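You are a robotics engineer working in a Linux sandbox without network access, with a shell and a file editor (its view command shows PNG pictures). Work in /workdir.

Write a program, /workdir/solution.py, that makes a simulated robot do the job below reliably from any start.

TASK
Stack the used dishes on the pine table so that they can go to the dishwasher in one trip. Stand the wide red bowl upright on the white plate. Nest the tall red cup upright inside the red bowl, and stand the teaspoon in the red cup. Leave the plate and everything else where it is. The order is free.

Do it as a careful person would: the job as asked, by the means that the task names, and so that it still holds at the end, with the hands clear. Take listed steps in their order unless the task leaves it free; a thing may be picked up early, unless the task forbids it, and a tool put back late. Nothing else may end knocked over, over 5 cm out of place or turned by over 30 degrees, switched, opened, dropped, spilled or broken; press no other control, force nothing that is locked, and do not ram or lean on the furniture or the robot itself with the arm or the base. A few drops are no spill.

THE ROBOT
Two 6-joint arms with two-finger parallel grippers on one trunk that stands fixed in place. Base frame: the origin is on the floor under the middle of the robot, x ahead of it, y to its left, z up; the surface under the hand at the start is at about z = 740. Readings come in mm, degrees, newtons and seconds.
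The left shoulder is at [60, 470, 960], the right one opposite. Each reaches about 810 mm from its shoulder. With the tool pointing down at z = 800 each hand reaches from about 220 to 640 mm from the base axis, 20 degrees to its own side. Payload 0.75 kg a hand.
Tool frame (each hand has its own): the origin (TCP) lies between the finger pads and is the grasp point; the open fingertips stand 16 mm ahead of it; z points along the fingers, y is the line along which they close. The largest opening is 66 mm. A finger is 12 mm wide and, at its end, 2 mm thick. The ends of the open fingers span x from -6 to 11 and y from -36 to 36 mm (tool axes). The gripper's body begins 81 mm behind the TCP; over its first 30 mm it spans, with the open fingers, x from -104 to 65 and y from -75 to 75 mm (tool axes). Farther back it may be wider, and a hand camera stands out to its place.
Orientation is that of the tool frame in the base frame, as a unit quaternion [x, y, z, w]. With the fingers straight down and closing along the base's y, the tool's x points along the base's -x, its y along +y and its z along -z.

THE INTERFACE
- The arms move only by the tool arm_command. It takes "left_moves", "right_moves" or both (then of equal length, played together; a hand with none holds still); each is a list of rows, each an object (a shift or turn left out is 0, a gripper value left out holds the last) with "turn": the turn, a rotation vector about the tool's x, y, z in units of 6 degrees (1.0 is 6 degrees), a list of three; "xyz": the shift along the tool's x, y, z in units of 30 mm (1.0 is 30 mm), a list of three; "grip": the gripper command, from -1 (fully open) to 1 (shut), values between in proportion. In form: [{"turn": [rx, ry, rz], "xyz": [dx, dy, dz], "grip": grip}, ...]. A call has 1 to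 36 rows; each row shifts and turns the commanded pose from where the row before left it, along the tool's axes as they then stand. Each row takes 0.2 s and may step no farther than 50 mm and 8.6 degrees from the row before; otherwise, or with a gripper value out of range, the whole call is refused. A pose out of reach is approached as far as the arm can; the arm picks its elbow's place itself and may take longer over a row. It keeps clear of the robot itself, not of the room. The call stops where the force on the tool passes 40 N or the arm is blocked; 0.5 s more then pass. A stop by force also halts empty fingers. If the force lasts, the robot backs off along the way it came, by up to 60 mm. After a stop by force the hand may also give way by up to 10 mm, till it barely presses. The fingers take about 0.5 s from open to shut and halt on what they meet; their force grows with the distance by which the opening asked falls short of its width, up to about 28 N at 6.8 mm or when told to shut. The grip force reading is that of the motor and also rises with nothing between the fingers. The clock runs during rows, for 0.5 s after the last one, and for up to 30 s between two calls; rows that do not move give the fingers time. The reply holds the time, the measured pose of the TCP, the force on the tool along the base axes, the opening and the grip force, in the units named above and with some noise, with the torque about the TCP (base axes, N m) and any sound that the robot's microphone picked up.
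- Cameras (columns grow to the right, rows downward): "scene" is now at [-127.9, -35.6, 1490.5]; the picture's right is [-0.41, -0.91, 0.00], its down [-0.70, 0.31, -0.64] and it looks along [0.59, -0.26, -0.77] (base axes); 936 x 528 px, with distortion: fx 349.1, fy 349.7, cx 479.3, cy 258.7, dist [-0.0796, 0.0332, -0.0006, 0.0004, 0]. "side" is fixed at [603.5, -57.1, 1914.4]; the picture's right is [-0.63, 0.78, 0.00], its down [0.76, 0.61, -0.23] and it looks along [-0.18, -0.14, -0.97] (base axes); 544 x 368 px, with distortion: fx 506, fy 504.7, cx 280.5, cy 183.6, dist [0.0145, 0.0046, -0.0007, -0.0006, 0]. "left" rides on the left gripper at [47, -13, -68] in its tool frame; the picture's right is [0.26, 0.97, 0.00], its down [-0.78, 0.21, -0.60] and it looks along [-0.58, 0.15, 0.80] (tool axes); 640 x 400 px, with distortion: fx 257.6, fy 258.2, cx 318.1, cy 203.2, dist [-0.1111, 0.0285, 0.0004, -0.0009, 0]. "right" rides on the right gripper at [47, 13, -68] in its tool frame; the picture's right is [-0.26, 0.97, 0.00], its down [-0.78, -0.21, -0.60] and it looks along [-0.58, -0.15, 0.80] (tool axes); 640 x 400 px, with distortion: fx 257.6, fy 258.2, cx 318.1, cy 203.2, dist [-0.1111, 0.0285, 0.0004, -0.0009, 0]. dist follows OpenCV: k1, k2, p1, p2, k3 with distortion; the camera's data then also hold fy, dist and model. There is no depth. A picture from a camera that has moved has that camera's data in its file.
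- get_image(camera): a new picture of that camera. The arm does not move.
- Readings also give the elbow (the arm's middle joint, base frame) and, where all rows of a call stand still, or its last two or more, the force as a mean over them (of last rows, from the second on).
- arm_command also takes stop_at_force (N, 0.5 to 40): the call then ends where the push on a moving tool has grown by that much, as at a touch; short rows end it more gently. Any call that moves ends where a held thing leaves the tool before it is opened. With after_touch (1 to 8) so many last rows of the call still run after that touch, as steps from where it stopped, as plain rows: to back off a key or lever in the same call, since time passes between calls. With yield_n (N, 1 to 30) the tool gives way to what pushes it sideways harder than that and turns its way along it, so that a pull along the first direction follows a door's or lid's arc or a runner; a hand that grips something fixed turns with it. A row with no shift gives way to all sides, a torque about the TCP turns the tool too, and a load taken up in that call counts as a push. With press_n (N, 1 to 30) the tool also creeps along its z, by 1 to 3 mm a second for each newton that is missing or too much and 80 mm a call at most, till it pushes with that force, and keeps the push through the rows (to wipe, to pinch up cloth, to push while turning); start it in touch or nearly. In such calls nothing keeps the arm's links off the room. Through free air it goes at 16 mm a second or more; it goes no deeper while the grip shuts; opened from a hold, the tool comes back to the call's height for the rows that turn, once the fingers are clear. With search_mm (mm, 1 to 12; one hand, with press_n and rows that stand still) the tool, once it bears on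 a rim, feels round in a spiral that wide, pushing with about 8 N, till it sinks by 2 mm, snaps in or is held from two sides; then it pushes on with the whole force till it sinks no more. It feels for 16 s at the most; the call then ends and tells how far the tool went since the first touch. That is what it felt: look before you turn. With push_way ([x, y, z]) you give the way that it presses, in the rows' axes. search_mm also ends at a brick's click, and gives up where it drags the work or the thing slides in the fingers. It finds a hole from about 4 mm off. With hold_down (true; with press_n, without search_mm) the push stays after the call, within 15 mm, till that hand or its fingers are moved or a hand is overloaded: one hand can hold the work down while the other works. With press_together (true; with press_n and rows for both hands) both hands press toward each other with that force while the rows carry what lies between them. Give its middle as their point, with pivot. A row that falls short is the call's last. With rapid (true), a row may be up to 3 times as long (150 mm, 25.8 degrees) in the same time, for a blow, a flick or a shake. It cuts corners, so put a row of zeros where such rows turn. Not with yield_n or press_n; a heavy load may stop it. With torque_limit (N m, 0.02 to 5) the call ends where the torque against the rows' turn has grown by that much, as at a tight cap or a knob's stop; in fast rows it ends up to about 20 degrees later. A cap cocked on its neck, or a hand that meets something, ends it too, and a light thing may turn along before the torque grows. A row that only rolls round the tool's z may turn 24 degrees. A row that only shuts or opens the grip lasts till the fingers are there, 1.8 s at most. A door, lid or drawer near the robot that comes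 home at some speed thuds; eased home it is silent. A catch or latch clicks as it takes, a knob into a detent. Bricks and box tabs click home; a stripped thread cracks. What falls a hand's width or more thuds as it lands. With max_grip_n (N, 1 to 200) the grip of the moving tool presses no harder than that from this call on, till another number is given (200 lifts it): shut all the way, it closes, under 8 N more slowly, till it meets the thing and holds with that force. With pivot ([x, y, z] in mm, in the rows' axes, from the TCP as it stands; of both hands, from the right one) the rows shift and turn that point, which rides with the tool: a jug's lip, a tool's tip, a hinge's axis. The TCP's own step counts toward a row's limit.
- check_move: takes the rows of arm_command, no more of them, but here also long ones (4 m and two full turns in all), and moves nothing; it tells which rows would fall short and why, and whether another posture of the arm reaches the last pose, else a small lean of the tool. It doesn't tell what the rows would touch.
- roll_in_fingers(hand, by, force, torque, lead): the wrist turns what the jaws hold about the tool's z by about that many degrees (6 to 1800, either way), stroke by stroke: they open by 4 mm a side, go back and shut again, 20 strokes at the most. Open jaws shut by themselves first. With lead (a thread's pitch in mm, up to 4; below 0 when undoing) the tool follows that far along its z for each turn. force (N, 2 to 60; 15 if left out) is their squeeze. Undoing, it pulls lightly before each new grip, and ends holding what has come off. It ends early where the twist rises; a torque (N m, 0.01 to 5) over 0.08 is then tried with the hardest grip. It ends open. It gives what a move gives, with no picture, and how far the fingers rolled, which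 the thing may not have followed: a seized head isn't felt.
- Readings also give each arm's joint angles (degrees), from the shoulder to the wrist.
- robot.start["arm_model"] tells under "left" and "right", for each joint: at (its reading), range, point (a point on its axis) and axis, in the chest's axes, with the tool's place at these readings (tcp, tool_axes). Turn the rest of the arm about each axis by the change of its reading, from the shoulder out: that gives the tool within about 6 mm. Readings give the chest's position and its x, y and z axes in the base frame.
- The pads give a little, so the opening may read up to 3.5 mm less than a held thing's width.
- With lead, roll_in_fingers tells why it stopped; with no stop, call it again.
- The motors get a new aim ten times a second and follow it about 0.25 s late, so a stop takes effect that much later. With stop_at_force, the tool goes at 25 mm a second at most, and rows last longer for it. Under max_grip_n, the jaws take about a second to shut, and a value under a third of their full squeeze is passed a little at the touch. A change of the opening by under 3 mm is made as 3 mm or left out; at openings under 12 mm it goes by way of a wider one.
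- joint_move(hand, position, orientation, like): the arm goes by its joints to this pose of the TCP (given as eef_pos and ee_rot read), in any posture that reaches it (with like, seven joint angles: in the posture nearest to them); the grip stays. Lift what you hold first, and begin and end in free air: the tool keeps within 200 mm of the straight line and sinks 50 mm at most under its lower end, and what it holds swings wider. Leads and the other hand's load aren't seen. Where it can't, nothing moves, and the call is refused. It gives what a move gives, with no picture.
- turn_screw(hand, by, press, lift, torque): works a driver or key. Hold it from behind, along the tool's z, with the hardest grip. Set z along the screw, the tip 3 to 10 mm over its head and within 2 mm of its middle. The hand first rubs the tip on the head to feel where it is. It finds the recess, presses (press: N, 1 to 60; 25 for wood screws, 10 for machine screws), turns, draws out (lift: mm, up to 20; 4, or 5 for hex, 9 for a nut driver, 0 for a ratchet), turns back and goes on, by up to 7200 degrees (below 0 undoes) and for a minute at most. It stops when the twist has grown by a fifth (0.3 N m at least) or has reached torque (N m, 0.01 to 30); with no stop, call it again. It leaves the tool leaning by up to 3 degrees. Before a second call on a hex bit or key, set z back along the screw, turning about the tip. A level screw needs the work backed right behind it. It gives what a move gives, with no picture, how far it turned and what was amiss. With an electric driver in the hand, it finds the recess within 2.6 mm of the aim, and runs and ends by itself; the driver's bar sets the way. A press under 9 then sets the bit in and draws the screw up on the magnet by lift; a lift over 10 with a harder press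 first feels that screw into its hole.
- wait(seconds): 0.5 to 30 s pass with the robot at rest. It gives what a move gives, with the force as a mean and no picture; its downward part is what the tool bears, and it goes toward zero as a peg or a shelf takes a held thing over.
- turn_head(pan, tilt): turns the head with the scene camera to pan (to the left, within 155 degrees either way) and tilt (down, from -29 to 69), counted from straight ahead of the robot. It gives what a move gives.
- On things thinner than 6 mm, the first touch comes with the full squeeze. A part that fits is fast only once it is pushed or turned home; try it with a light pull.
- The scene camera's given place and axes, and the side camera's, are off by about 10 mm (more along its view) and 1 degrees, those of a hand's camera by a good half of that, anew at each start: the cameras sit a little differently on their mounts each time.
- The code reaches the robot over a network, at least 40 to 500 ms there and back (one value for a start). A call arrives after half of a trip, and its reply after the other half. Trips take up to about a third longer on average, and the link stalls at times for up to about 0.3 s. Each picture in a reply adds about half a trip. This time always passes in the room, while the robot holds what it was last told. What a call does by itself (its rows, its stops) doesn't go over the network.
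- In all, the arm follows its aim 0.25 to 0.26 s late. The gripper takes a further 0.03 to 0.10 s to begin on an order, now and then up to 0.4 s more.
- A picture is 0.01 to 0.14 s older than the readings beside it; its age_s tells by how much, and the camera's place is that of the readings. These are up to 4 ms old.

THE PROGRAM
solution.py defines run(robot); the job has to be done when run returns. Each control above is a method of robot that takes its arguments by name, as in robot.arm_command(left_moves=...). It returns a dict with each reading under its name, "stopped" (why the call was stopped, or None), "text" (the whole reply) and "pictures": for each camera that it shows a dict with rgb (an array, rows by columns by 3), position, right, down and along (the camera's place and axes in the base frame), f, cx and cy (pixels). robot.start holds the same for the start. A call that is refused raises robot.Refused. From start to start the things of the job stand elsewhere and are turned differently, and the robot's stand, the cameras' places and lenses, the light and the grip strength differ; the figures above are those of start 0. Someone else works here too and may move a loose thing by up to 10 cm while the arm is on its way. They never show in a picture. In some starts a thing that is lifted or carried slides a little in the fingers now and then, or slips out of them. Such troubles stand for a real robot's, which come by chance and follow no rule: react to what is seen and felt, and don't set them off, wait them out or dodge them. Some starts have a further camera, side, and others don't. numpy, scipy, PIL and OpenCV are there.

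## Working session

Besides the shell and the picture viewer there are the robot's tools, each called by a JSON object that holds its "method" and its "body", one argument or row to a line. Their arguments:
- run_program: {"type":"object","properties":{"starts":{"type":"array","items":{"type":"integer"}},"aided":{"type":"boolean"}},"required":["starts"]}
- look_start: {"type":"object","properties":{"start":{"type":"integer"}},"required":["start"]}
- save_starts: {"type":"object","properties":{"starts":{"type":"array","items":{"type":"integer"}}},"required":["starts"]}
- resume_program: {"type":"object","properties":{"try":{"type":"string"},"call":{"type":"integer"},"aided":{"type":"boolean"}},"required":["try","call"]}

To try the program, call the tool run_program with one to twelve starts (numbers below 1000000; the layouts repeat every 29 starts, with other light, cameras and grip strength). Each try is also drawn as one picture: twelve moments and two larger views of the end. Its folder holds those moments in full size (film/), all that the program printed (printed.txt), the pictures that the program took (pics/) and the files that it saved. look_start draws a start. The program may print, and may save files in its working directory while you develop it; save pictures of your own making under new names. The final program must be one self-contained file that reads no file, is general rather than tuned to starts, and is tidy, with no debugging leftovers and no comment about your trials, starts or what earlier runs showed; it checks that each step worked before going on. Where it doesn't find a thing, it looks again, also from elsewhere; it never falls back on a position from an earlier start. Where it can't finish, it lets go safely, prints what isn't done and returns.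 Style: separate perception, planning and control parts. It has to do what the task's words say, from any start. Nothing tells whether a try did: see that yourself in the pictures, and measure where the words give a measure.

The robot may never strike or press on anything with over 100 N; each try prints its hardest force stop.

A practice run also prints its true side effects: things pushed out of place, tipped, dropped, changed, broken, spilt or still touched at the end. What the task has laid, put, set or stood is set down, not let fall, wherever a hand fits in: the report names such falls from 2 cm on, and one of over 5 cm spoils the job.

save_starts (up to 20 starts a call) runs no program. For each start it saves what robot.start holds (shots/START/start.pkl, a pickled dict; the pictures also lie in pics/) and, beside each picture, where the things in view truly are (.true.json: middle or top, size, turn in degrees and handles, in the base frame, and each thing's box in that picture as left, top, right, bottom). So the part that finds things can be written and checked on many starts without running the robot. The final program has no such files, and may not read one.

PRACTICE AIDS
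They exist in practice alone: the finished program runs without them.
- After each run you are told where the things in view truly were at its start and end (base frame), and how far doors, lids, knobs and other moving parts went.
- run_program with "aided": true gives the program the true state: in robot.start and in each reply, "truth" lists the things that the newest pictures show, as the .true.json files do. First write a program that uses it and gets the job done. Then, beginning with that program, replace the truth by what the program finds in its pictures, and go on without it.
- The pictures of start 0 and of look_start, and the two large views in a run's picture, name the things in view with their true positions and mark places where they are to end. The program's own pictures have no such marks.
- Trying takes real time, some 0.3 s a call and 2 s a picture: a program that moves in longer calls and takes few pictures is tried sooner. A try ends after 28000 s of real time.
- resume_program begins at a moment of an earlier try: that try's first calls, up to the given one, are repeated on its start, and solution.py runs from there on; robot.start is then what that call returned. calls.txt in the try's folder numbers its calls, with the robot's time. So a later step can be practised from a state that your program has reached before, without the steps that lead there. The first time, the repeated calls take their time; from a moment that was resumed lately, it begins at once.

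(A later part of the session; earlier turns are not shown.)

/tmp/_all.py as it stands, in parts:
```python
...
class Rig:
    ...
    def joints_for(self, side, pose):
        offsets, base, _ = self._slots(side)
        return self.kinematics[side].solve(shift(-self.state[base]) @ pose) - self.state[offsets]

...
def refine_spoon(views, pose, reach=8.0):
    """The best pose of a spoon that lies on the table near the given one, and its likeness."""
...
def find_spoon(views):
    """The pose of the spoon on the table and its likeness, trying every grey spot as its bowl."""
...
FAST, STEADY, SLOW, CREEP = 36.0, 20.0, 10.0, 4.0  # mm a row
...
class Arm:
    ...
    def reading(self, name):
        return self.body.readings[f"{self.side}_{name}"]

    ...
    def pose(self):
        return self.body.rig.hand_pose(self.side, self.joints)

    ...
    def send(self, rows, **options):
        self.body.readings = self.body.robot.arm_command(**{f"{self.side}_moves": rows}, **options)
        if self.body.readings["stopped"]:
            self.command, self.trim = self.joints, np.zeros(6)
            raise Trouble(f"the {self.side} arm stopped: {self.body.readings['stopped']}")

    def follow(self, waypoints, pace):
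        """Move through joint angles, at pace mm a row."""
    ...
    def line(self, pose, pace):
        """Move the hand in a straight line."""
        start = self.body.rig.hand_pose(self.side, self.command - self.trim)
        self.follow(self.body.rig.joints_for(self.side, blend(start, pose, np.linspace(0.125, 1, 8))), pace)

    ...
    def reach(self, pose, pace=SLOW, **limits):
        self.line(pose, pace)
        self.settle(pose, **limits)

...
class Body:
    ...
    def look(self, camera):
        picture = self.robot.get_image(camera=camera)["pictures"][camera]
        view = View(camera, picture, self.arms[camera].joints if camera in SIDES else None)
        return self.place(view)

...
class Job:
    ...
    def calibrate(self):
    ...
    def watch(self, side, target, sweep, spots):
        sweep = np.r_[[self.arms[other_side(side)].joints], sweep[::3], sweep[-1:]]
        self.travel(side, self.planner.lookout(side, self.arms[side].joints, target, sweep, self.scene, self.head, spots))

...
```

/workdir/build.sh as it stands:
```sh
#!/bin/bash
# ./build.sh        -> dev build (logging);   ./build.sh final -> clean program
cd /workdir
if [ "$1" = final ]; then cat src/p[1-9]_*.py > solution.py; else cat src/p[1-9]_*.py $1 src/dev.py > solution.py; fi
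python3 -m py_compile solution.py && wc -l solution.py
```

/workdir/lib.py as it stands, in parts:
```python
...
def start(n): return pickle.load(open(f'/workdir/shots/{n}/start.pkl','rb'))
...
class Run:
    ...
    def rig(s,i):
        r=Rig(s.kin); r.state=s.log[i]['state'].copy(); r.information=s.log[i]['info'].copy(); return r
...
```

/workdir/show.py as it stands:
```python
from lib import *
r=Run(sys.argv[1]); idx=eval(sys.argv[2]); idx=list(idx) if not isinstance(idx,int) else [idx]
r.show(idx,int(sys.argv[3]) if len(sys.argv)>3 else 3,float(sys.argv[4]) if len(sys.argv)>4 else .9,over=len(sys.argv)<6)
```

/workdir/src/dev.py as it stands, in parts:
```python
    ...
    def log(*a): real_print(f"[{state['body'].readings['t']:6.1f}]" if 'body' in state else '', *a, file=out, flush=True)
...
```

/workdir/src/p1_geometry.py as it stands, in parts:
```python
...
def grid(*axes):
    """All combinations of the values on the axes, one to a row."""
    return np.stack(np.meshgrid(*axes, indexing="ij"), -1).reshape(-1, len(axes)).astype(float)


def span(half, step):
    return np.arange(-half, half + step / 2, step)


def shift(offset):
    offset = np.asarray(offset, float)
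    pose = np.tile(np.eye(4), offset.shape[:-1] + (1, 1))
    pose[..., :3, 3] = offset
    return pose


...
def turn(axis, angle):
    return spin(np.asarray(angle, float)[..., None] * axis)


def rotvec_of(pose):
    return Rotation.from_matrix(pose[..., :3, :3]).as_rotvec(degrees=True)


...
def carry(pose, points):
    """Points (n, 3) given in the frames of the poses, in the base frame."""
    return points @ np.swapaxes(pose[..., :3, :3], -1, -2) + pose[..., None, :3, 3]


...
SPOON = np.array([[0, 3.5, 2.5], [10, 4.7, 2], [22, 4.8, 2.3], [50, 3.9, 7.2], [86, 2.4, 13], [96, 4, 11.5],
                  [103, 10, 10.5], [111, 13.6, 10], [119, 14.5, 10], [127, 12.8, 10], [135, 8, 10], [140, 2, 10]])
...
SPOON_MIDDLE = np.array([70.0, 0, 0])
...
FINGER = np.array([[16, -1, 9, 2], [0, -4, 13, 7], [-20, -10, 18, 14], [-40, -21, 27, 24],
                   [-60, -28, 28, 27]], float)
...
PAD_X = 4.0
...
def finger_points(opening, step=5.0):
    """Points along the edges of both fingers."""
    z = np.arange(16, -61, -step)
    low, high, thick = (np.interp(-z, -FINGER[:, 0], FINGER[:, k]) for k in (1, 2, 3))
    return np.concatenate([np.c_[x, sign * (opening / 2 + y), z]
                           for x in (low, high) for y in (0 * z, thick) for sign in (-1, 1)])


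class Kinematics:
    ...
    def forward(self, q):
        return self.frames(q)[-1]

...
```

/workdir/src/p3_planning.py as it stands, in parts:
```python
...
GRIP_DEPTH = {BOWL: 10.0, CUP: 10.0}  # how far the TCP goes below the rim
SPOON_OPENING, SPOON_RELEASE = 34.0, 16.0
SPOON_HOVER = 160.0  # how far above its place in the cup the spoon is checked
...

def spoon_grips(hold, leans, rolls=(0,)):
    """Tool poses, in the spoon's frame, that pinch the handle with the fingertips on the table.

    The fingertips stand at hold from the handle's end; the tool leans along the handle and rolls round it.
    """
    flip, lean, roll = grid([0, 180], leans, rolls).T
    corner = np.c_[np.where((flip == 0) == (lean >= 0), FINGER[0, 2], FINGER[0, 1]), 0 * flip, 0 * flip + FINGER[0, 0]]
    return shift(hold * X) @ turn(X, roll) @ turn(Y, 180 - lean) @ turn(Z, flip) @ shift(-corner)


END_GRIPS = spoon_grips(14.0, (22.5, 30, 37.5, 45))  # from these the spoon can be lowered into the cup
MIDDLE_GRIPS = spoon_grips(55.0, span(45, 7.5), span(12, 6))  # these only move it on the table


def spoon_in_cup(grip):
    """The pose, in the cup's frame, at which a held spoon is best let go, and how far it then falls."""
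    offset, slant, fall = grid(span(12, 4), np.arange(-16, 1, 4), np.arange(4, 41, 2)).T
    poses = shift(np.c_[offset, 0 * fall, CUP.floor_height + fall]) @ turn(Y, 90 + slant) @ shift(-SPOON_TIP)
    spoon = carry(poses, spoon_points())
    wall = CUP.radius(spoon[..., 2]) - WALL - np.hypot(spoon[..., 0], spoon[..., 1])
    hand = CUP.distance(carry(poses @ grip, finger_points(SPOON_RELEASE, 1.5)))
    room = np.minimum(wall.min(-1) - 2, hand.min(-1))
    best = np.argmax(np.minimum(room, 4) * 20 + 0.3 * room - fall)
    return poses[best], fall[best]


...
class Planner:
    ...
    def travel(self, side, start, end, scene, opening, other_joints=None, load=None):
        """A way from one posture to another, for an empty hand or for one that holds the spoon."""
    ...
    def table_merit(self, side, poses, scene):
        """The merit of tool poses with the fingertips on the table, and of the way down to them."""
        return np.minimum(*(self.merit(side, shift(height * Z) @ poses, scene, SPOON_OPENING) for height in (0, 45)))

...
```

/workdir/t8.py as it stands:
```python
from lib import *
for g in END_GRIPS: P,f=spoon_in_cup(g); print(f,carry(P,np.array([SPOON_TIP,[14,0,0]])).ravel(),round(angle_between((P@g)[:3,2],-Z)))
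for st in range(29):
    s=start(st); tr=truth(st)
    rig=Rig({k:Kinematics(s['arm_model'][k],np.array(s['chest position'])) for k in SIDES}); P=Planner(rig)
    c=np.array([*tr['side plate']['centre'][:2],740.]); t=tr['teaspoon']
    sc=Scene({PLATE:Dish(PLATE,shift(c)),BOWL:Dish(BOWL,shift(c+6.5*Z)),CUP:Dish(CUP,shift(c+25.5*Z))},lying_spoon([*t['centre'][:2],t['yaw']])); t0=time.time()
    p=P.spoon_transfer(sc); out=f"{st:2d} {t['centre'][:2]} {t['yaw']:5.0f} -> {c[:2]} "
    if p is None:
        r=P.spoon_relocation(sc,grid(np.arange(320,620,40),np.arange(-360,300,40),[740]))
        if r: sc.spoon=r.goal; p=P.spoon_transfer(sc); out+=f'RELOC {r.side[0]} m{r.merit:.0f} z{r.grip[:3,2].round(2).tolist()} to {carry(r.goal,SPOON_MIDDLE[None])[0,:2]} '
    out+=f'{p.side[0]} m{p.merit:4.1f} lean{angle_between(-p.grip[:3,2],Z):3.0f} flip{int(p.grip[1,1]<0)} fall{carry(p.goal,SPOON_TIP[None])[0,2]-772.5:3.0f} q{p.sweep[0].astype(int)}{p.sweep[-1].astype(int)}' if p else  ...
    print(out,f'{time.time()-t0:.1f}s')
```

```bash
cd /workdir; python3 - <<'EOF'
p=open('src/p3_planning.py').read()
a=p.index('def spoon_grips('); b=p.index('def spoon_in_cup')
p=p[:a]+'''def spoon_grips(hold, leans, rolls=(0,)):
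    """Tool poses, in the spoon's frame, that straddle the handle with a fingertip on the table.

    The pads meet at hold from the handle's end; the tool leans along the handle and rolls round it.
    """
    flip, lean, roll = grid([0, 180], leans, rolls).T
    tool = shift([hold, 0, np.interp(hold, SPOON[:, 0], SPOON[:, 2])]) @ turn(X, roll) @ turn(Y, 180 - lean) \\
        @ turn(Z, flip) @ shift([-PAD_X, 0, -FINGER[0, 0]])
    lowest = carry(tool, finger_points(SPOON_OPENING))[..., 2].min(1)
    return turn(X, roll) @ shift((lowest / -np.cos(np.radians(roll)))[:, None] * Z) @ turn(X, -roll) @ tool


END_GRIPS = spoon_grips(18.0, (22.5, 30, 37.5, 45))  # from these the spoon can be lowered into the cup
MIDDLE_GRIPS = spoon_grips(72.0, span(45, 7.5), span(32, 8))  # these only move it on the table


'''+p[b:]
p=p.replace("SPOON_OPENING, SPOON_RELEASE = 34.0, 16.0","SPOON_OPENING, SPOON_RELEASE = 26.0, 16.0")
open('src/p3_planning.py','w').write(p)
EOF
python3 t8.py | cut -c1-150 | sed -n '1,8p;/^ 2 /p;/^12 /p;/^26 /p;/NONE/p'
cat > src/x2.py <<'EOF'
def run(robot):
    job = Job(robot); job.calibrate()
    views = [job.body.look(c) for c in ('scene', 'left', 'right')]
    S, sc = find_spoon(views); log('spoon', carry(S, SPOON_MIDDLE[None]), rotvec_of(S), sc, [t for t in robot.start['truth'] if t['name'] == 'teaspoon'])
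    side = 'left'; arm = job.arms[side]; rig = job.rig
    for gi, press in ((2, 3), (1, 3), (3, 6)):
        grip = END_GRIPS[gi]
        log('merit', job.planner.table_merit(side, S @ END_GRIPS, job.scene))
        q = rig.joints_for(side, shift(45 * Z) @ S @ grip)
        if gi == 2: job.watch('right', S[:3, 3] + 20 * Z, q[None], [S[:3, 3]]); job.travel(side, q)
        else: arm.follow(q, STEADY)
        arm.grip(40)
        for h in (45, 12):
            arm.reach(shift(h * Z) @ S @ grip)
            views = [job.body.look(side)]; S, sc = refine_spoon(views, S); views[0].S = S; log('spoon', views[0].n, carry(S, SPOON_MIDDLE[None]), rotvec_of(S), sc)
        arm.grip(SPOON_OPENING)
        arm.reach(shift(8 * Z) @ S @ grip)
        tip = lambda: carry(arm.pose, finger_points(arm.opening))[:, 2].min() - 740
        log('tip', tip())
        way = (arm.kinematics.forward(arm.joints)[:3, :3].T @ -Z).tolist()
        arm.send([{}] * 6, press_n=press, push_way=way); log('tip', tip(), arm.pose[:3, 3], job.body.readings['text'][:700])
        job.body.look(side); job.body.look('right')
        arm.grip(0); log('tip', tip())
        job.body.look(side); job.body.look('right')
        P = arm.pose
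        arm.command = arm.joints; arm.trim *= 0
        arm.reach(shift(60 * Z) @ P, tolerance=4); job.body.look(side); job.body.look('right'); r = robot.get_image(camera='scene'); log([t for t in r['truth'] if t['name'] == 'teaspoon'])
        arm.reach(shift(8 * Z) @ P); arm.send([{}] * 6, press_n=press, push_way=way); log('tip', tip()); arm.grip(SPOON_OPENING)
        arm.command = arm.joints; arm.trim *= 0
        arm.reach(shift(45 * Z) @ P, tolerance=4)
EOF
./build.sh src/x2.py
```

```text
18.0 [ 12.    0.   25.  -24.    0.  146.2] 55
12.0 [ 12.    0.   19.  -24.    0.  140.2] 48
6.0 [ 12.    0.   13.  -24.    0.  134.2] 40
4.0 [  4.    0.   11.  -23.4   0.  134.4] 37
18.0 [ 12.    0.   25.  -24.    0.  146.2] 55
12.0 [ 12.    0.   19.  -24.    0.  140.2] 48
6.0 [ 12.    0.   13.  -24.    0.  134.2] 40
4.0 [  4.    0.   11.  -23.4   0.  134.4] 37
 2 [277.0, 72.0]    88 -> [ 320. -115.] RELOC r m45 z[0.26, 0.13, -0.96] to [ 480. -160.] r m21.0 lean 38 flip0 fall  6 q[  18   38  105   66   35 -11
12 [484.0, 59.0]   106 -> [ 324. -283.] RELOC l m55 z[-0.5, 0.0, -0.87] to [400.   0.] r m20.5 lean 38 flip0 fall  6 q[  38   46   88   55   40 -103][
26 [670.0, 214.0]    95 -> [429. -20.] RELOC l m29 z[-0.5, -0.24, -0.83] to [480. 240.] l m23.2 lean 38 flip0 fall  6 q[ 50  42  95 -48  54 124][ 46  
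1336 solution.py
```

{"method": "run_program", "body": {
  "starts": [16],
  "aided": true
}}

```text
start 16: the program ran to its end; ended at 116 s after 111 calls; force stops 0; side effects: none; picture: runs/011_start16/film.png
truly, at the start (base frame, mm): red bowl middle [566.0, 231.0, 785.0], turned -179.0 degrees; side plate middle [390.0, 18.0, 750.0], turned -92.0 degrees; red cup middle [587.0, -166.0, 813.0], turned 78.0 degrees; teaspoon middle [424.0, 257.0, 747.0], turned -79.0 degrees
truly, at the end (base frame, mm): red bowl middle [566.0, 231.0, 785.0], turned -179.0 degrees; side plate middle [390.0, 18.0, 750.0], turned -92.0 degrees; red cup middle [587.0, -166.0, 813.0], turned 78.0 degrees; teaspoon middle [400.0, 249.0, 747.0], turned -83.0 degrees; sponge middle [705.0, 260.0, 756.0]
```

```bash
cd /workdir; sed -n '/spoon/,$p' runs/011_start16/out.txt | cut -c1-250 | head -75; python3 show.py 11 'range(11,20)' 3 .9 x
```

```text
[  29.3] spoon [[427.6 258.4 740. ]] [  0.   0. -77.] 1.0065646 [{'name': 'teaspoon', 'centre': [424.0, 257.0, 747.0], 'size': [140.0, 29.0, 14.0], 'yaw': -79.0, 'tilt': 0, 'foot_top_z': [740.0, 754.0], 'handles': [[420.0, 276.0, 747.0]]}]
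[  29.3] merit [ 19.2  21.9  24.6  12.5  18.9  21.9   9.4 -10.3]
[  29.3] watch right
[  34.4]       r pace36 at [379.3 121.2 888.1] off [ 0.7 -3.2  0.7] 0.5deg F [-12.5, -19.8, 1.9] w 65.9
[  36.9]       l pace36 at [417.3 314.3 809.1] off [ 2.9 -1.1  5.9] 1.2deg F [3.8, 1.4, 6.2] w 65.9
[  37.9]    left grip 40 -> 40.1 0.0 [417.  314.4 807.2]
[  38.7]       l pace10 at [417.2 314.7 807.1] off [ 2.8 -0.8  3.9] 1.0deg F [0.3, 2.0, 5.1] w 40.1
[  39.6]       l pace10 at [415.7 314.3 804.9] off [ 1.3 -1.1  1.7] 0.5deg F [0.7, 1.6, 4.7] w 40.1
[  40.5]       l pace10 at [413.8 314.6 803.1] off [-0.6 -0.8 -0. ] 0.2deg F [-3.4, -0.4, 4.2] w 40.1
[  40.5] spoon 11 [[423.6 258.4 740. ]] [  0.   0. -79.] 0.69365424
[  42.2]       l pace10 at [406.7 314.4 769.6] off [-5.7 -1.4 -0.6] 0.9deg F [-10.2, -0.1, 6.8] w 40.1
[  43.0]       l pace10 at [411.1 315.1 769.2] off [-1.3 -0.7 -1. ] 0.1deg F [-9.8, 0.6, 6.7] w 40.1
[  43.0] spoon 12 [[424.6 257.4 740. ]] [  0.    0.  -77.5] 0.648527
[  44.2]    left grip 26.0 -> 26.0 0.1 [412.3 315.7 769. ]
[  45.1]       l pace10 at [416.4 315.4 768.3] off [4.5 0.9 2.2] 0.5deg F [1.0, 1.1, 6.1] w 26.0
[  45.9]       l pace10 at [413.5 315.4 766.2] off [1.6 0.8 0.1] 0.4deg F [2.9, 1.0, 5.3] w 26.0
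[  45.9] tip 7.989560017989675
[  47.7] tip -0.2896996872108275 [411.7 315.  757.9] t: 47.7
left_eef_pos: [417.7, 316.6, 761.1]
left_ee_rot: [0.559, 0.758, -0.211, 0.26]
left_contact_force: [-2.0, 3.3, 9.4]
left_mean force: [1.05, 2.06, 6.02]
left_wrist_torque: [-0.34, 0.23, -0.3]
left_grip_width: 26.2
left_grip_force: 0.1
left_joint angles: [5.5, 30.3, 0.0, 125.1, 78.0, 37.2, -137.3]
left_elbow: [262.0, 449.9, 1188.9]
right_eef_pos: [382.5, 121.9, 891.6]
right_ee_rot: [0.749, -0.533, -0.17, -0.356]
right_contact_force: [-6.6, -10.1, 2.9]
right_mean force: [-6.53, -9.19, 2.04]
right_wrist_torque: [0.06, -0.07, -0.06]
right_grip_width: 65.9
right_grip_force: 0.0
right_joint angles: [56.5, 45.4, 0.0, 63.8, 33.9, 31.3, -75.7]
right_elbow: [201.2, -257.1, 1128.3]
left joints al
[  49.2]    left grip 0 -> 8.2 21.3 [408.5 312.8 758. ]
[  49.2] tip -0.17095431382358584
[  51.6]       l pace10 at [409.1 315.7 803.4] off [  0.6   3.  -14.7] 1.5deg F [11.8, -1.3, -9.9] w 8.2
[  52.7]       l pace10 at [408.6 312.7 816.2] off [ 0.1 -0.1 -1.8] 0.4deg F [11.5, -0.9, -10.7] w 8.2
[  52.7] [{'name': 'teaspoon', 'centre': [421.0, 255.0, 805.0], 'size': [140.0, 29.0, 14.0], 'yaw': -77.0, 'tilt': 4, 'foot_top_z': [796.0, 814.0], 'handles': [[417.0, 274.0, 805.0]]}]
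[  55.1]       l pace10 at [410.5 310.5 778.1] off [ 2.  -2.3 12.1] 1.3deg F [-3.1, 0.8, 6.4] w 8.2
[  55.9]       l pace10 at [406.9 312.1 767.7] off [-1.6 -0.7  1.7] 0.2deg F [-6.2, 0.5, 6.6] w 8.2
[  56.8]       l pace10 at [407.6 311.9 765.5] off [-0.9 -0.9 -0.5] 0.2deg F [-10.3, -0.2, 6.7] w 8.2
[  58.6] tip -0.702483001933615
[  59.6]    left grip 26.0 -> 26.2 0.6 [408.8 312.9 757.5]
[  61.2]       l pace10 at [408.4 315.  790.7] off [ -0.    2.3 -12.3] 1.0deg F [10.7, -1.7, -10.4] w 26.0
[  62.0]       l pace10 at [408.7 313.  801.1] off [ 0.2  0.3 -1.9] 0.5deg F [11.5, -0.4, -11.8] w 26.0
[  62.0] merit [ 19.1  21.9  24.5  12.5  18.9  21.9   9.4 -10.3]
[  63.3]       l pace20 at [406.  313.8 799.6] off [-6.4  1.3 -3.8] 1.4deg F [-0.5, 1.9, -8.6] w 26.0
[  64.3]    left grip 40 -> 40.1 0.1 [407.7 313.6 800. ]
[  65.1]       l pace10 at [408.  313.6 800.7] off [-4.4  1.  -2.7] 0.8deg F [4.4, 0.5, -8.2] w 40.1
[  66.0]       l pace10 at [409.6 312.9 801.6] off [-2.7  0.3 -1.8] 0.5deg F [0.9, 1.0, -7.9] w 40.1
[  66.8]       l pace10 at [411.4 312.4 803.1] off [-0.9 -0.1 -0.3] 0.2deg F [-1.8, 1.7, -9.8] w 40.1
[  66.8] spoon 19 [[420.6 255.4 740. ]] [  0.   0. -77.] 0.7453245
[  68.7]       l pace10 at [418.3 309.5 785.7] off [10.5 -1.  15.4] 2.4deg F [4.1, 1.4, 5.3] w 40.1
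[  69.7]       l pace10 at [411.2 309.9 772.8] off [ 3.4 -0.6  2.5] 0.7deg F [1.0, 1.6, 5.6] w 40.1
[  70.8]       l pace10 at [409.3 310.2 770. ] off [ 1.4 -0.3 -0.4] 0.5deg F [2.6, 0.6, 5.2] w 40.1
[  70.8] spoon 20 [[420.1 256.4 740. ]] [  0.    0.  -77.5] 0.701139
[  72.0]    left grip 26.0 -> 26.0 0.0 [408.6 310.3 769.6]
[  72.8]       l pace10 at [406.3 310.7 766.1] off [-1.6 -0.9 -0.2] 0.4deg F [-2.2, -0.8, 4.8] w 26.0
[  72.8] tip 7.739512369850445
[  74.6] tip -0.04571160007378694 [404.3 310.  758.4] t: 74.6
left_eef_pos: [409.6, 311.1, 760.8]
left_ee_rot: [0.575, 0.772, -0.175, 0.206]
left_contact_force: [-3.2, 2.4, 8.9]
left_mean force: [-2.73, 0.31, 6.18]
left_wrist_torque: [-0.25, 0.3, -0.3]
left_grip_width: 26.2
left_grip_force: 0.4
left_joint angles: [10.0, 27.8, 0.0, 124.7, 65.9, 31.7, -122.3]
left_elbow: [249.9, 436.9, 1198.1]
right_eef_pos: [382.2, 122.0, 888.6]
right_ee_rot: [0.749, -0.533, -0.17, -0.354]
```

View /workdir/v/a.png

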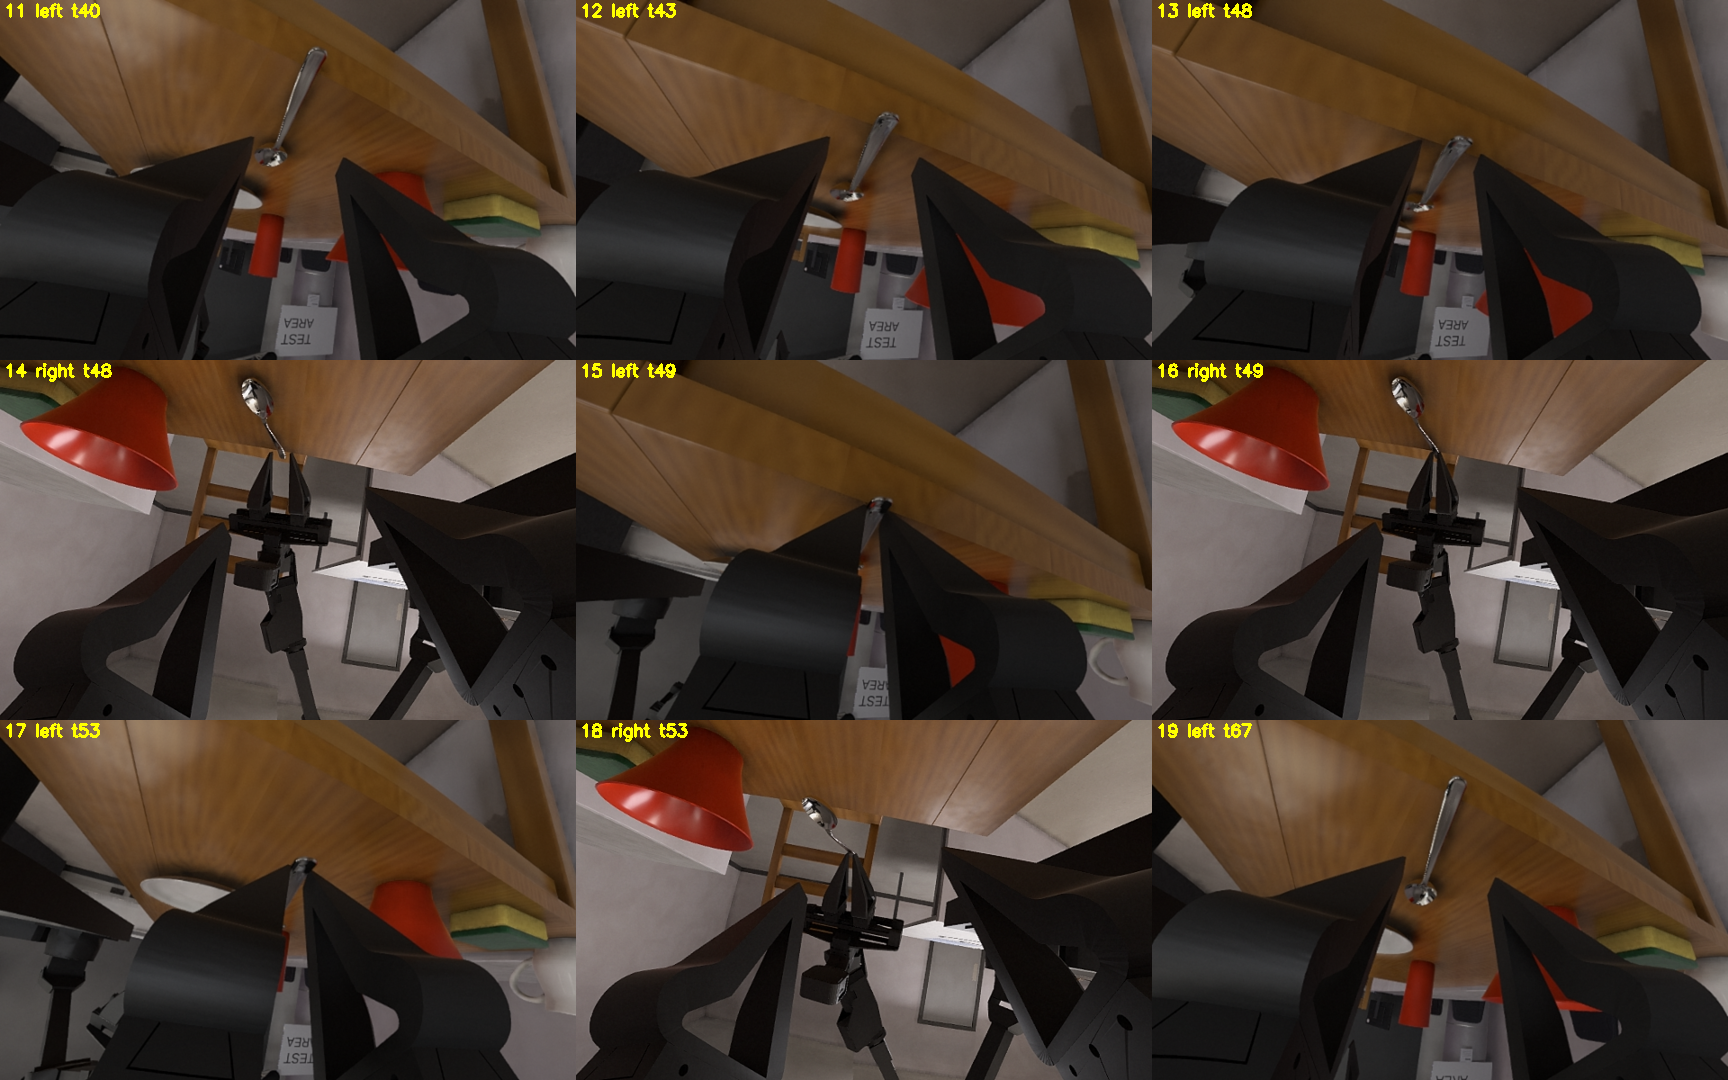

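```bash
cd /workdir; sed -n '/spoon 20/,$p' runs/011_start16/out.txt | grep -vE '^(left|right)' | cut -c1-220; tail -n +55 runs/011_start16/calls.txt | head -8 | cut -c1-400
```

```text
[  70.8] spoon 20 [[420.1 256.4 740. ]] [  0.    0.  -77.5] 0.701139
[  72.0]    left grip 26.0 -> 26.0 0.0 [408.6 310.3 769.6]
[  72.8]       l pace10 at [406.3 310.7 766.1] off [-1.6 -0.9 -0.2] 0.4deg F [-2.2, -0.8, 4.8] w 26.0
[  72.8] tip 7.739512369850445
[  74.6] tip -0.04571160007378694 [404.3 310.  758.4] t: 74.6
[  76.1]    left grip 0 -> 1.9 20.7 [403.4 309.4 758. ]
[  76.1] tip -0.3618128963801155
[  78.5]       l pace10 at [401.2 312.6 804.6] off [ -2.2   3.2 -13.4] 1.6deg F [5.2, -1.0, -9.1] w 1.7
[  79.5]       l pace10 at [401.2 310.3 814.9] off [-2.3  1.  -3.1] 0.9deg F [1.9, 0.1, -10.2] w 1.7
[  79.5] [{'name': 'teaspoon', 'centre': [419.0, 255.0, 793.0], 'size': [140.0, 29.0, 14.0], 'yaw': -77.0, 'tilt': 89, 'foot_top_z': [772.0, 814.0], 'handles': [[415.0, 274.0, 795.0]]}]
[  82.0]       l pace10 at [406.4 307.5 775.5] off [ 3.  -1.9  9.5] 1.1deg F [-7.3, 1.4, 5.9] w 1.7
[  82.8]       l pace10 at [406.4 307.7 769.1] off [ 2.9 -1.7  3.1] 0.7deg F [-1.6, 0.6, 6.1] w 1.7
[  83.6]       l pace10 at [405.5 308.7 766.7] off [ 2.  -0.7  0.7] 0.3deg F [-0.7, 0.8, 6.1] w 1.7
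[  84.5]       l pace10 at [404.6 309.3 766.1] off [ 1.2 -0.   0.1] 0.2deg F [2.6, -0.5, 4.5] w 1.7
[  86.3] tip 3.137793253490827
[  87.3]    left grip 26.0 -> 25.8 0.1 [403.6 309.3 758.1]
[  88.9]       l pace10 at [399.7 311.7 789.1] off [ -3.8   2.3 -13.9] 1.5deg F [10.5, -2.3, -10.3] w 25.8
[  90.0]       l pace10 at [399.7 310.8 799.4] off [-3.7  1.5 -3.6] 1.0deg F [5.6, -0.6, -9.8] w 25.8
[  90.8]       l pace10 at [400.9 309.6 801.9] off [-2.5  0.3 -1.1] 0.5deg F [3.2, -0.5, -9.3] w 25.8
[  90.8] merit [ 18.6  21.5  23.5  12.5  18.4  21.5   9.4 -10.3]
[  92.2]       l pace20 at [414.2 313.7 816.1] off [ 7.2 -1.7 13.4] 2.3deg F [2.6, -1.5, 5.9] w 25.8
[  93.1]    left grip 40 -> 39.7 0.1 [413.7 314.3 815.2]
[  93.9]       l pace10 at [413.7 314.3 815.2] off [ 6.7 -1.1 12.6] 2.2deg F [1.7, -1.3, 3.9] w 39.7
[  94.9]       l pace10 at [408.5 314.9 807.5] off [ 1.5 -0.6  4.8] 0.9deg F [2.2, 0.6, 5.2] w 39.7
[  95.8]       l pace10 at [406.5 315.7 802.9] off [-0.5  0.3  0.2] 0.1deg F [-1.2, -0.4, 4.7] w 39.7
[  95.8] spoon 27 [[409.1 250.4 740. ]] [  0.    0.  -78.5] 0.5850516
[  97.4]       l pace10 at [398.3 310.7 770.9] off [1.2 1.1 1.3] 0.5deg F [3.3, 1.2, 4.7] w 39.7
[  98.2]       l pace10 at [397.4 309.4 769.8] off [ 0.4 -0.2  0.1] 0.3deg F [4.0, 0.9, 3.6] w 39.7
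[  98.2] spoon 28 [[409.6 246.4 740. ]] [  0.   0. -78.] 0.54564965
[  99.5]    left grip 26.0 -> 25.8 0.0 [396.8 308.9 769.2]
[ 100.3]       l pace10 at [396.6 305.9 765.3] off [-0.4  0.3 -0.3] 0.3deg F [-1.4, 2.2, 4.3] w 25.8
[ 100.3] tip 7.5822880157971895
[ 102.2] tip -0.15603879955915545 [395.4 306.3 757.6] t: 102.2
[ 103.6]    left grip 0 -> 8.0 21.0 [398.1 306.2 757.7]
[ 103.6] tip 0.04782212095926752
[ 106.2]       l pace10 at [393.5 306.1 803.4] off [ -4.6  -0.1 -14.3] 2.0deg F [11.5, -0.5, -10.4] w 2.1
[ 107.2]       l pace10 at [395.8 304.5 815. ] off [-2.3 -1.6 -2.7] 0.8deg F [7.7, -2.2, -9.9] w 2.1
[ 107.2] [{'name': 'teaspoon', 'centre': [409.0, 250.0, 807.0], 'size': [140.0, 29.0, 14.0], 'yaw': -81.0, 'tilt': 85, 'foot_top_z': [785.0, 828.0], 'handles': [[406.0, 269.0, 805.0]]}]
[ 109.7]       l pace10 at [397.4 305.3 774. ] off [-0.7 -0.9  8.2] 1.1deg F [-9.2, 0.7, 7.6] w 2.1
[ 110.5]       l pace10 at [398.8 306.1 767.6] off [ 0.7 -0.1  1.8] 0.3deg F [-8.9, 0.7, 6.7] w 2.1
[ 112.4] tip 0.24519233350588365
[ 113.4]    left grip 26.0 -> 23.8 0.0 [400.1 305.  757.4]
[ 115.0]       l pace10 at [397.7 307.3 787.9] off [ -0.3   1.1 -14.9] 1.4deg F [10.3, -0.9, -10.4] w 25.8
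[ 116.0]       l pace10 at [398.7 307.2 798.9] off [ 0.6  1.  -3.8] 0.6deg F [10.1, -1.6, -11.7] w 25.8
[ 116.0] real time 129 pictures 35
55 66.0 s arm_command
56 66.8 s arm_command
57 67.0 s get_image
58 68.7 s arm_command
59 69.7 s arm_command
60 70.8 s arm_command
61 70.9 s get_image
62 72.0 s arm_command
```

```bash
cd /workdir
cat > src/x3.py <<'EOF'
def run(robot):
    job = Job(robot); job.calibrate()
    views = [job.body.look(c) for c in ('scene', 'left', 'right')]
    S, sc = find_spoon(views); S0 = S
    side = 'left'; arm = job.arms[side]; rig = job.rig
    def tr():
        t = [t for t in robot.get_image(camera='side' if 'side' in robot.start['pictures'] else 'scene')['truth'] if t['name'] == 'teaspoon']
        return (t[0]['tilt'], t[0]['foot_top_z']) if t else None
    def down():
        arm.send([{}] * 6, press_n=3, push_way=(arm.kinematics.forward(arm.joints)[:3, :3].T @ -Z).tolist())
    first = True
    for rep in range(2):
      for hold, roll, force in ((18, 0, 200), (18, 0, 8), (18, 12, 200), (18, -12, 200), (26, 0, 200), (26, 0, 8), (18, 0, 14)):
        grip = spoon_grips(hold, (34,), (roll,))[0]
        q = rig.joints_for(side, shift(45 * Z) @ S @ grip)
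        if first: job.travel(side, q); first = False
        else:
            job.body.readings = robot.joint_move(hand=side, position=arm.kinematics.forward(q)[:3, 3].tolist(), orientation=Rotation.from_matrix(arm.kinematics.forward(q)[:3, :3]).as_quat().tolist()); arm.command = q; arm.trim *= 0
        arm.grip(40, max_grip_n=force)
        S, sc = refine_spoon([job.body.look(side)], S, 12)
        arm.reach(shift(14 * Z) @ S @ grip, tolerance=3)
        S, sc = refine_spoon([job.body.look(side)], S, 4)
        arm.grip(SPOON_OPENING)
        arm.reach(shift(8 * Z) @ S @ grip, tolerance=3); down(); arm.grip(0); W = [arm.opening]; F = arm.reading('grip_force')
        P = arm.pose; arm.command = arm.joints; arm.trim *= 0
        arm.line(shift(60 * Z) @ P, SLOW); W.append(arm.opening); a = tr()
        up = shift(150 * Z) @ S0 @ turn(Y, 40) @ grip
        arm.line(up, STEADY); W.append(arm.opening)
        arm.line(shift(40 * Z) @ S0 @ grip, STEADY); W.append(arm.opening); b = tr()
        arm.reach(shift(14 * Z) @ S0 @ grip, tolerance=4); down(); arm.grip(SPOON_OPENING); arm.command = arm.joints; arm.trim *= 0
        arm.line(shift(45 * Z) @ S0 @ grip, SLOW); S = S0
        log('RESULT', hold, roll, force, f'score {sc:.2f} F {F}', W, a, b, 'after', tr())
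EOF
./build.sh src/x3.py
```

```text
1338 solution.py
```

{"method": "run_program", "body": {
  "starts": [23,13],
  "aided": true
}}

```text
start 23: the program ran to its end; ended at 188 s after 137 calls; force stops 0; side effects: none; picture: runs/012_start23/film.png
truly, at the start (base frame, mm): red bowl middle [682.0, 143.0, 785.0], turned 12.0 degrees; side plate middle [328.0, 15.0, 750.0], turned -80.0 degrees; red cup middle [526.0, -266.0, 813.0], turned 61.0 degrees; teaspoon middle [385.0, 245.0, 747.0], turned -103.0 degrees
truly, at the end (base frame, mm): red bowl middle [682.0, 143.0, 785.0], turned 12.0 degrees; side plate middle [328.0, 15.0, 750.0], turned -80.0 degrees; red cup middle [526.0, -266.0, 813.0], turned 61.0 degrees; teaspoon middle [389.0, 264.0, 747.0], turned -100.0 degrees; sponge middle [705.0, 410.0, 756.0]
CRASH 1334, in run
    try: _run(robot)
         ~~~~^^^^^^^
  File "solution.py", line 1277, in run
    arm.line(shift(60 * Z) @ P, SLOW); W.append(arm.opening); a = tr()
    ~~~~~~~~^^^^^^^^^^^^^^^^^^^^^^^^^
  File "solution.py", line 1101, in line
    self.follow(self.body.rig.joints_for(self.side, blend(start, pose, np.linspace(0.125, 1, 8))), pace)
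    ~~~~~~~~~~~^^^^^^^^^^^^^^^^^^^^^^^^^^^^^^^^^^^^^^^^^^^^^^^^^^^^^^^^^^^^^^^^^^^^^^^^^^^^^^^^^^^^^^^^^
  File "solution.py", line 1300, in g
    r = f(*a, **k)
  File "solution.py", line 1090, in follow
    self.send(rows[first:first + 36])
    ~~~~~~~~~^^^^^^^^^^^^^^^^^^^^^^^^
  File "solution.py", line 1076, in send
    raise Trouble(f"the {self.side} arm stopped: {self.body.readings['stopped']}")
<run_path>.Trouble: the left arm stopped: stopped in row 6 (left hand): the held thing left the tool; the commanded pose is now the measured one

start 13: the program ran to its end; ended at 81 s after 56 calls; force stops 0; side effects: none; picture: runs/012_start13/film.png
truly, at the start (base frame, mm): red bowl middle [663.0, -194.0, 785.0], turned -97.0 degrees; side plate middle [473.0, 6.0, 750.0], turned 85.0 degrees; red cup middle [354.0, -186.0, 813.0], turned -115.0 degrees; teaspoon middle [588.0, 218.0, 747.0], turned -54.0 degrees
truly, at the end (base frame, mm): red bowl middle [663.0, -194.0, 785.0], turned -97.0 degrees; side plate middle [473.0, 6.0, 750.0], turned 85.0 degrees; red cup middle [354.0, -186.0, 813.0], turned -115.0 degrees; teaspoon middle [592.0, 235.0, 747.0], turned -49.0 degrees
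CRASH 1334, in run
    try: _run(robot)
         ~~~~^^^^^^^
  File "solution.py", line 1277, in run
    arm.line(shift(60 * Z) @ P, SLOW); W.append(arm.opening); a = tr()
    ~~~~~~~~^^^^^^^^^^^^^^^^^^^^^^^^^
  File "solution.py", line 1101, in line
    self.follow(self.body.rig.joints_for(self.side, blend(start, pose, np.linspace(0.125, 1, 8))), pace)
    ~~~~~~~~~~~^^^^^^^^^^^^^^^^^^^^^^^^^^^^^^^^^^^^^^^^^^^^^^^^^^^^^^^^^^^^^^^^^^^^^^^^^^^^^^^^^^^^^^^^^
  File "solution.py", line 1300, in g
    r = f(*a, **k)
  File "solution.py", line 1090, in follow
    self.send(rows[first:first + 36])
    ~~~~~~~~~^^^^^^^^^^^^^^^^^^^^^^^^
  File "solution.py", line 1076, in send
    raise Trouble(f"the {self.side} arm stopped: {self.body.readings['stopped']}")
<run_path>.Trouble: the left arm stopped: stopped in row 7 (left hand): the held thing left the tool; the commanded pose is now the measured one
```

```bash
cd /workdir; ls; wc -l src/*; grep RESULT runs/012_start*/out.txt
```

```text
__pycache__
build.sh
calib.py
calib2.py
calib3.py
calib_poses.pkl
lib.py
lst.py
mont.py
pics
runs
shots
show.py
solution.py
src
start0
t1.py
t2.py
t3.py
t4.py
t5.py
t6.py
t7.py
t8.py
v
   70 src/base0.py
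   55 src/dev.py
   29 src/exp1.py
   29 src/exp2.py
   27 src/exp3.py
   18 src/exp4.py
  297 src/p1_geometry.py
  469 src/p2_perception.py
  273 src/p3_planning.py
  113 src/p4_control.py
   99 src/p5_job.py
   82 src/vis0.py
   14 src/x1.py
   30 src/x2.py
   32 src/x3.py
 1637 total
runs/012_start13/out.txt:[  62.1] RESULT 18 0 200 score 0.62 F 28.2 [8.0, 7.7, 1.3, 1.3] (87, [735.0, 793.0]) (89, [743.0, 777.0]) after (13, [737.0, 758.0])
runs/012_start23/out.txt:[  58.1] RESULT 18 0 200 score 0.59 F 28.5 [8.1, 8.1, 8.1, 8.1] (1, [784.0, 800.0]) (2, [771.0, 789.0]) after (0, [740.0, 754.0])
runs/012_start23/out.txt:[  91.0] RESULT 18 0 8 score 0.59 F 6.4 [20.7, 0.0, 0.0, 0.0] (0, [740.0, 754.0]) (0, [740.0, 754.0]) after (5, [739.0, 755.0])
runs/012_start23/out.txt:[ 116.5] RESULT 18 12 200 score 0.64 F 22.1 [0.0, 0.0, 0.0, 0.0] (18, [736.0, 759.0]) (18, [736.0, 759.0]) after (18, [736.0, 759.0])
runs/012_start23/out.txt:[ 142.6] RESULT 18 -12 200 score 0.55 F 21.4 [0.0, 0.0, 0.0, 0.0] (0, [740.0, 754.0]) (0, [740.0, 754.0]) after (18, [736.0, 759.0])
runs/012_start23/out.txt:[ 172.6] RESULT 26 0 200 score 0.58 F 28.1 [7.0, 7.0, 7.0, 7.0] (16, [780.0, 803.0]) (18, [769.0, 794.0]) after (18, [736.0, 759.0])
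```

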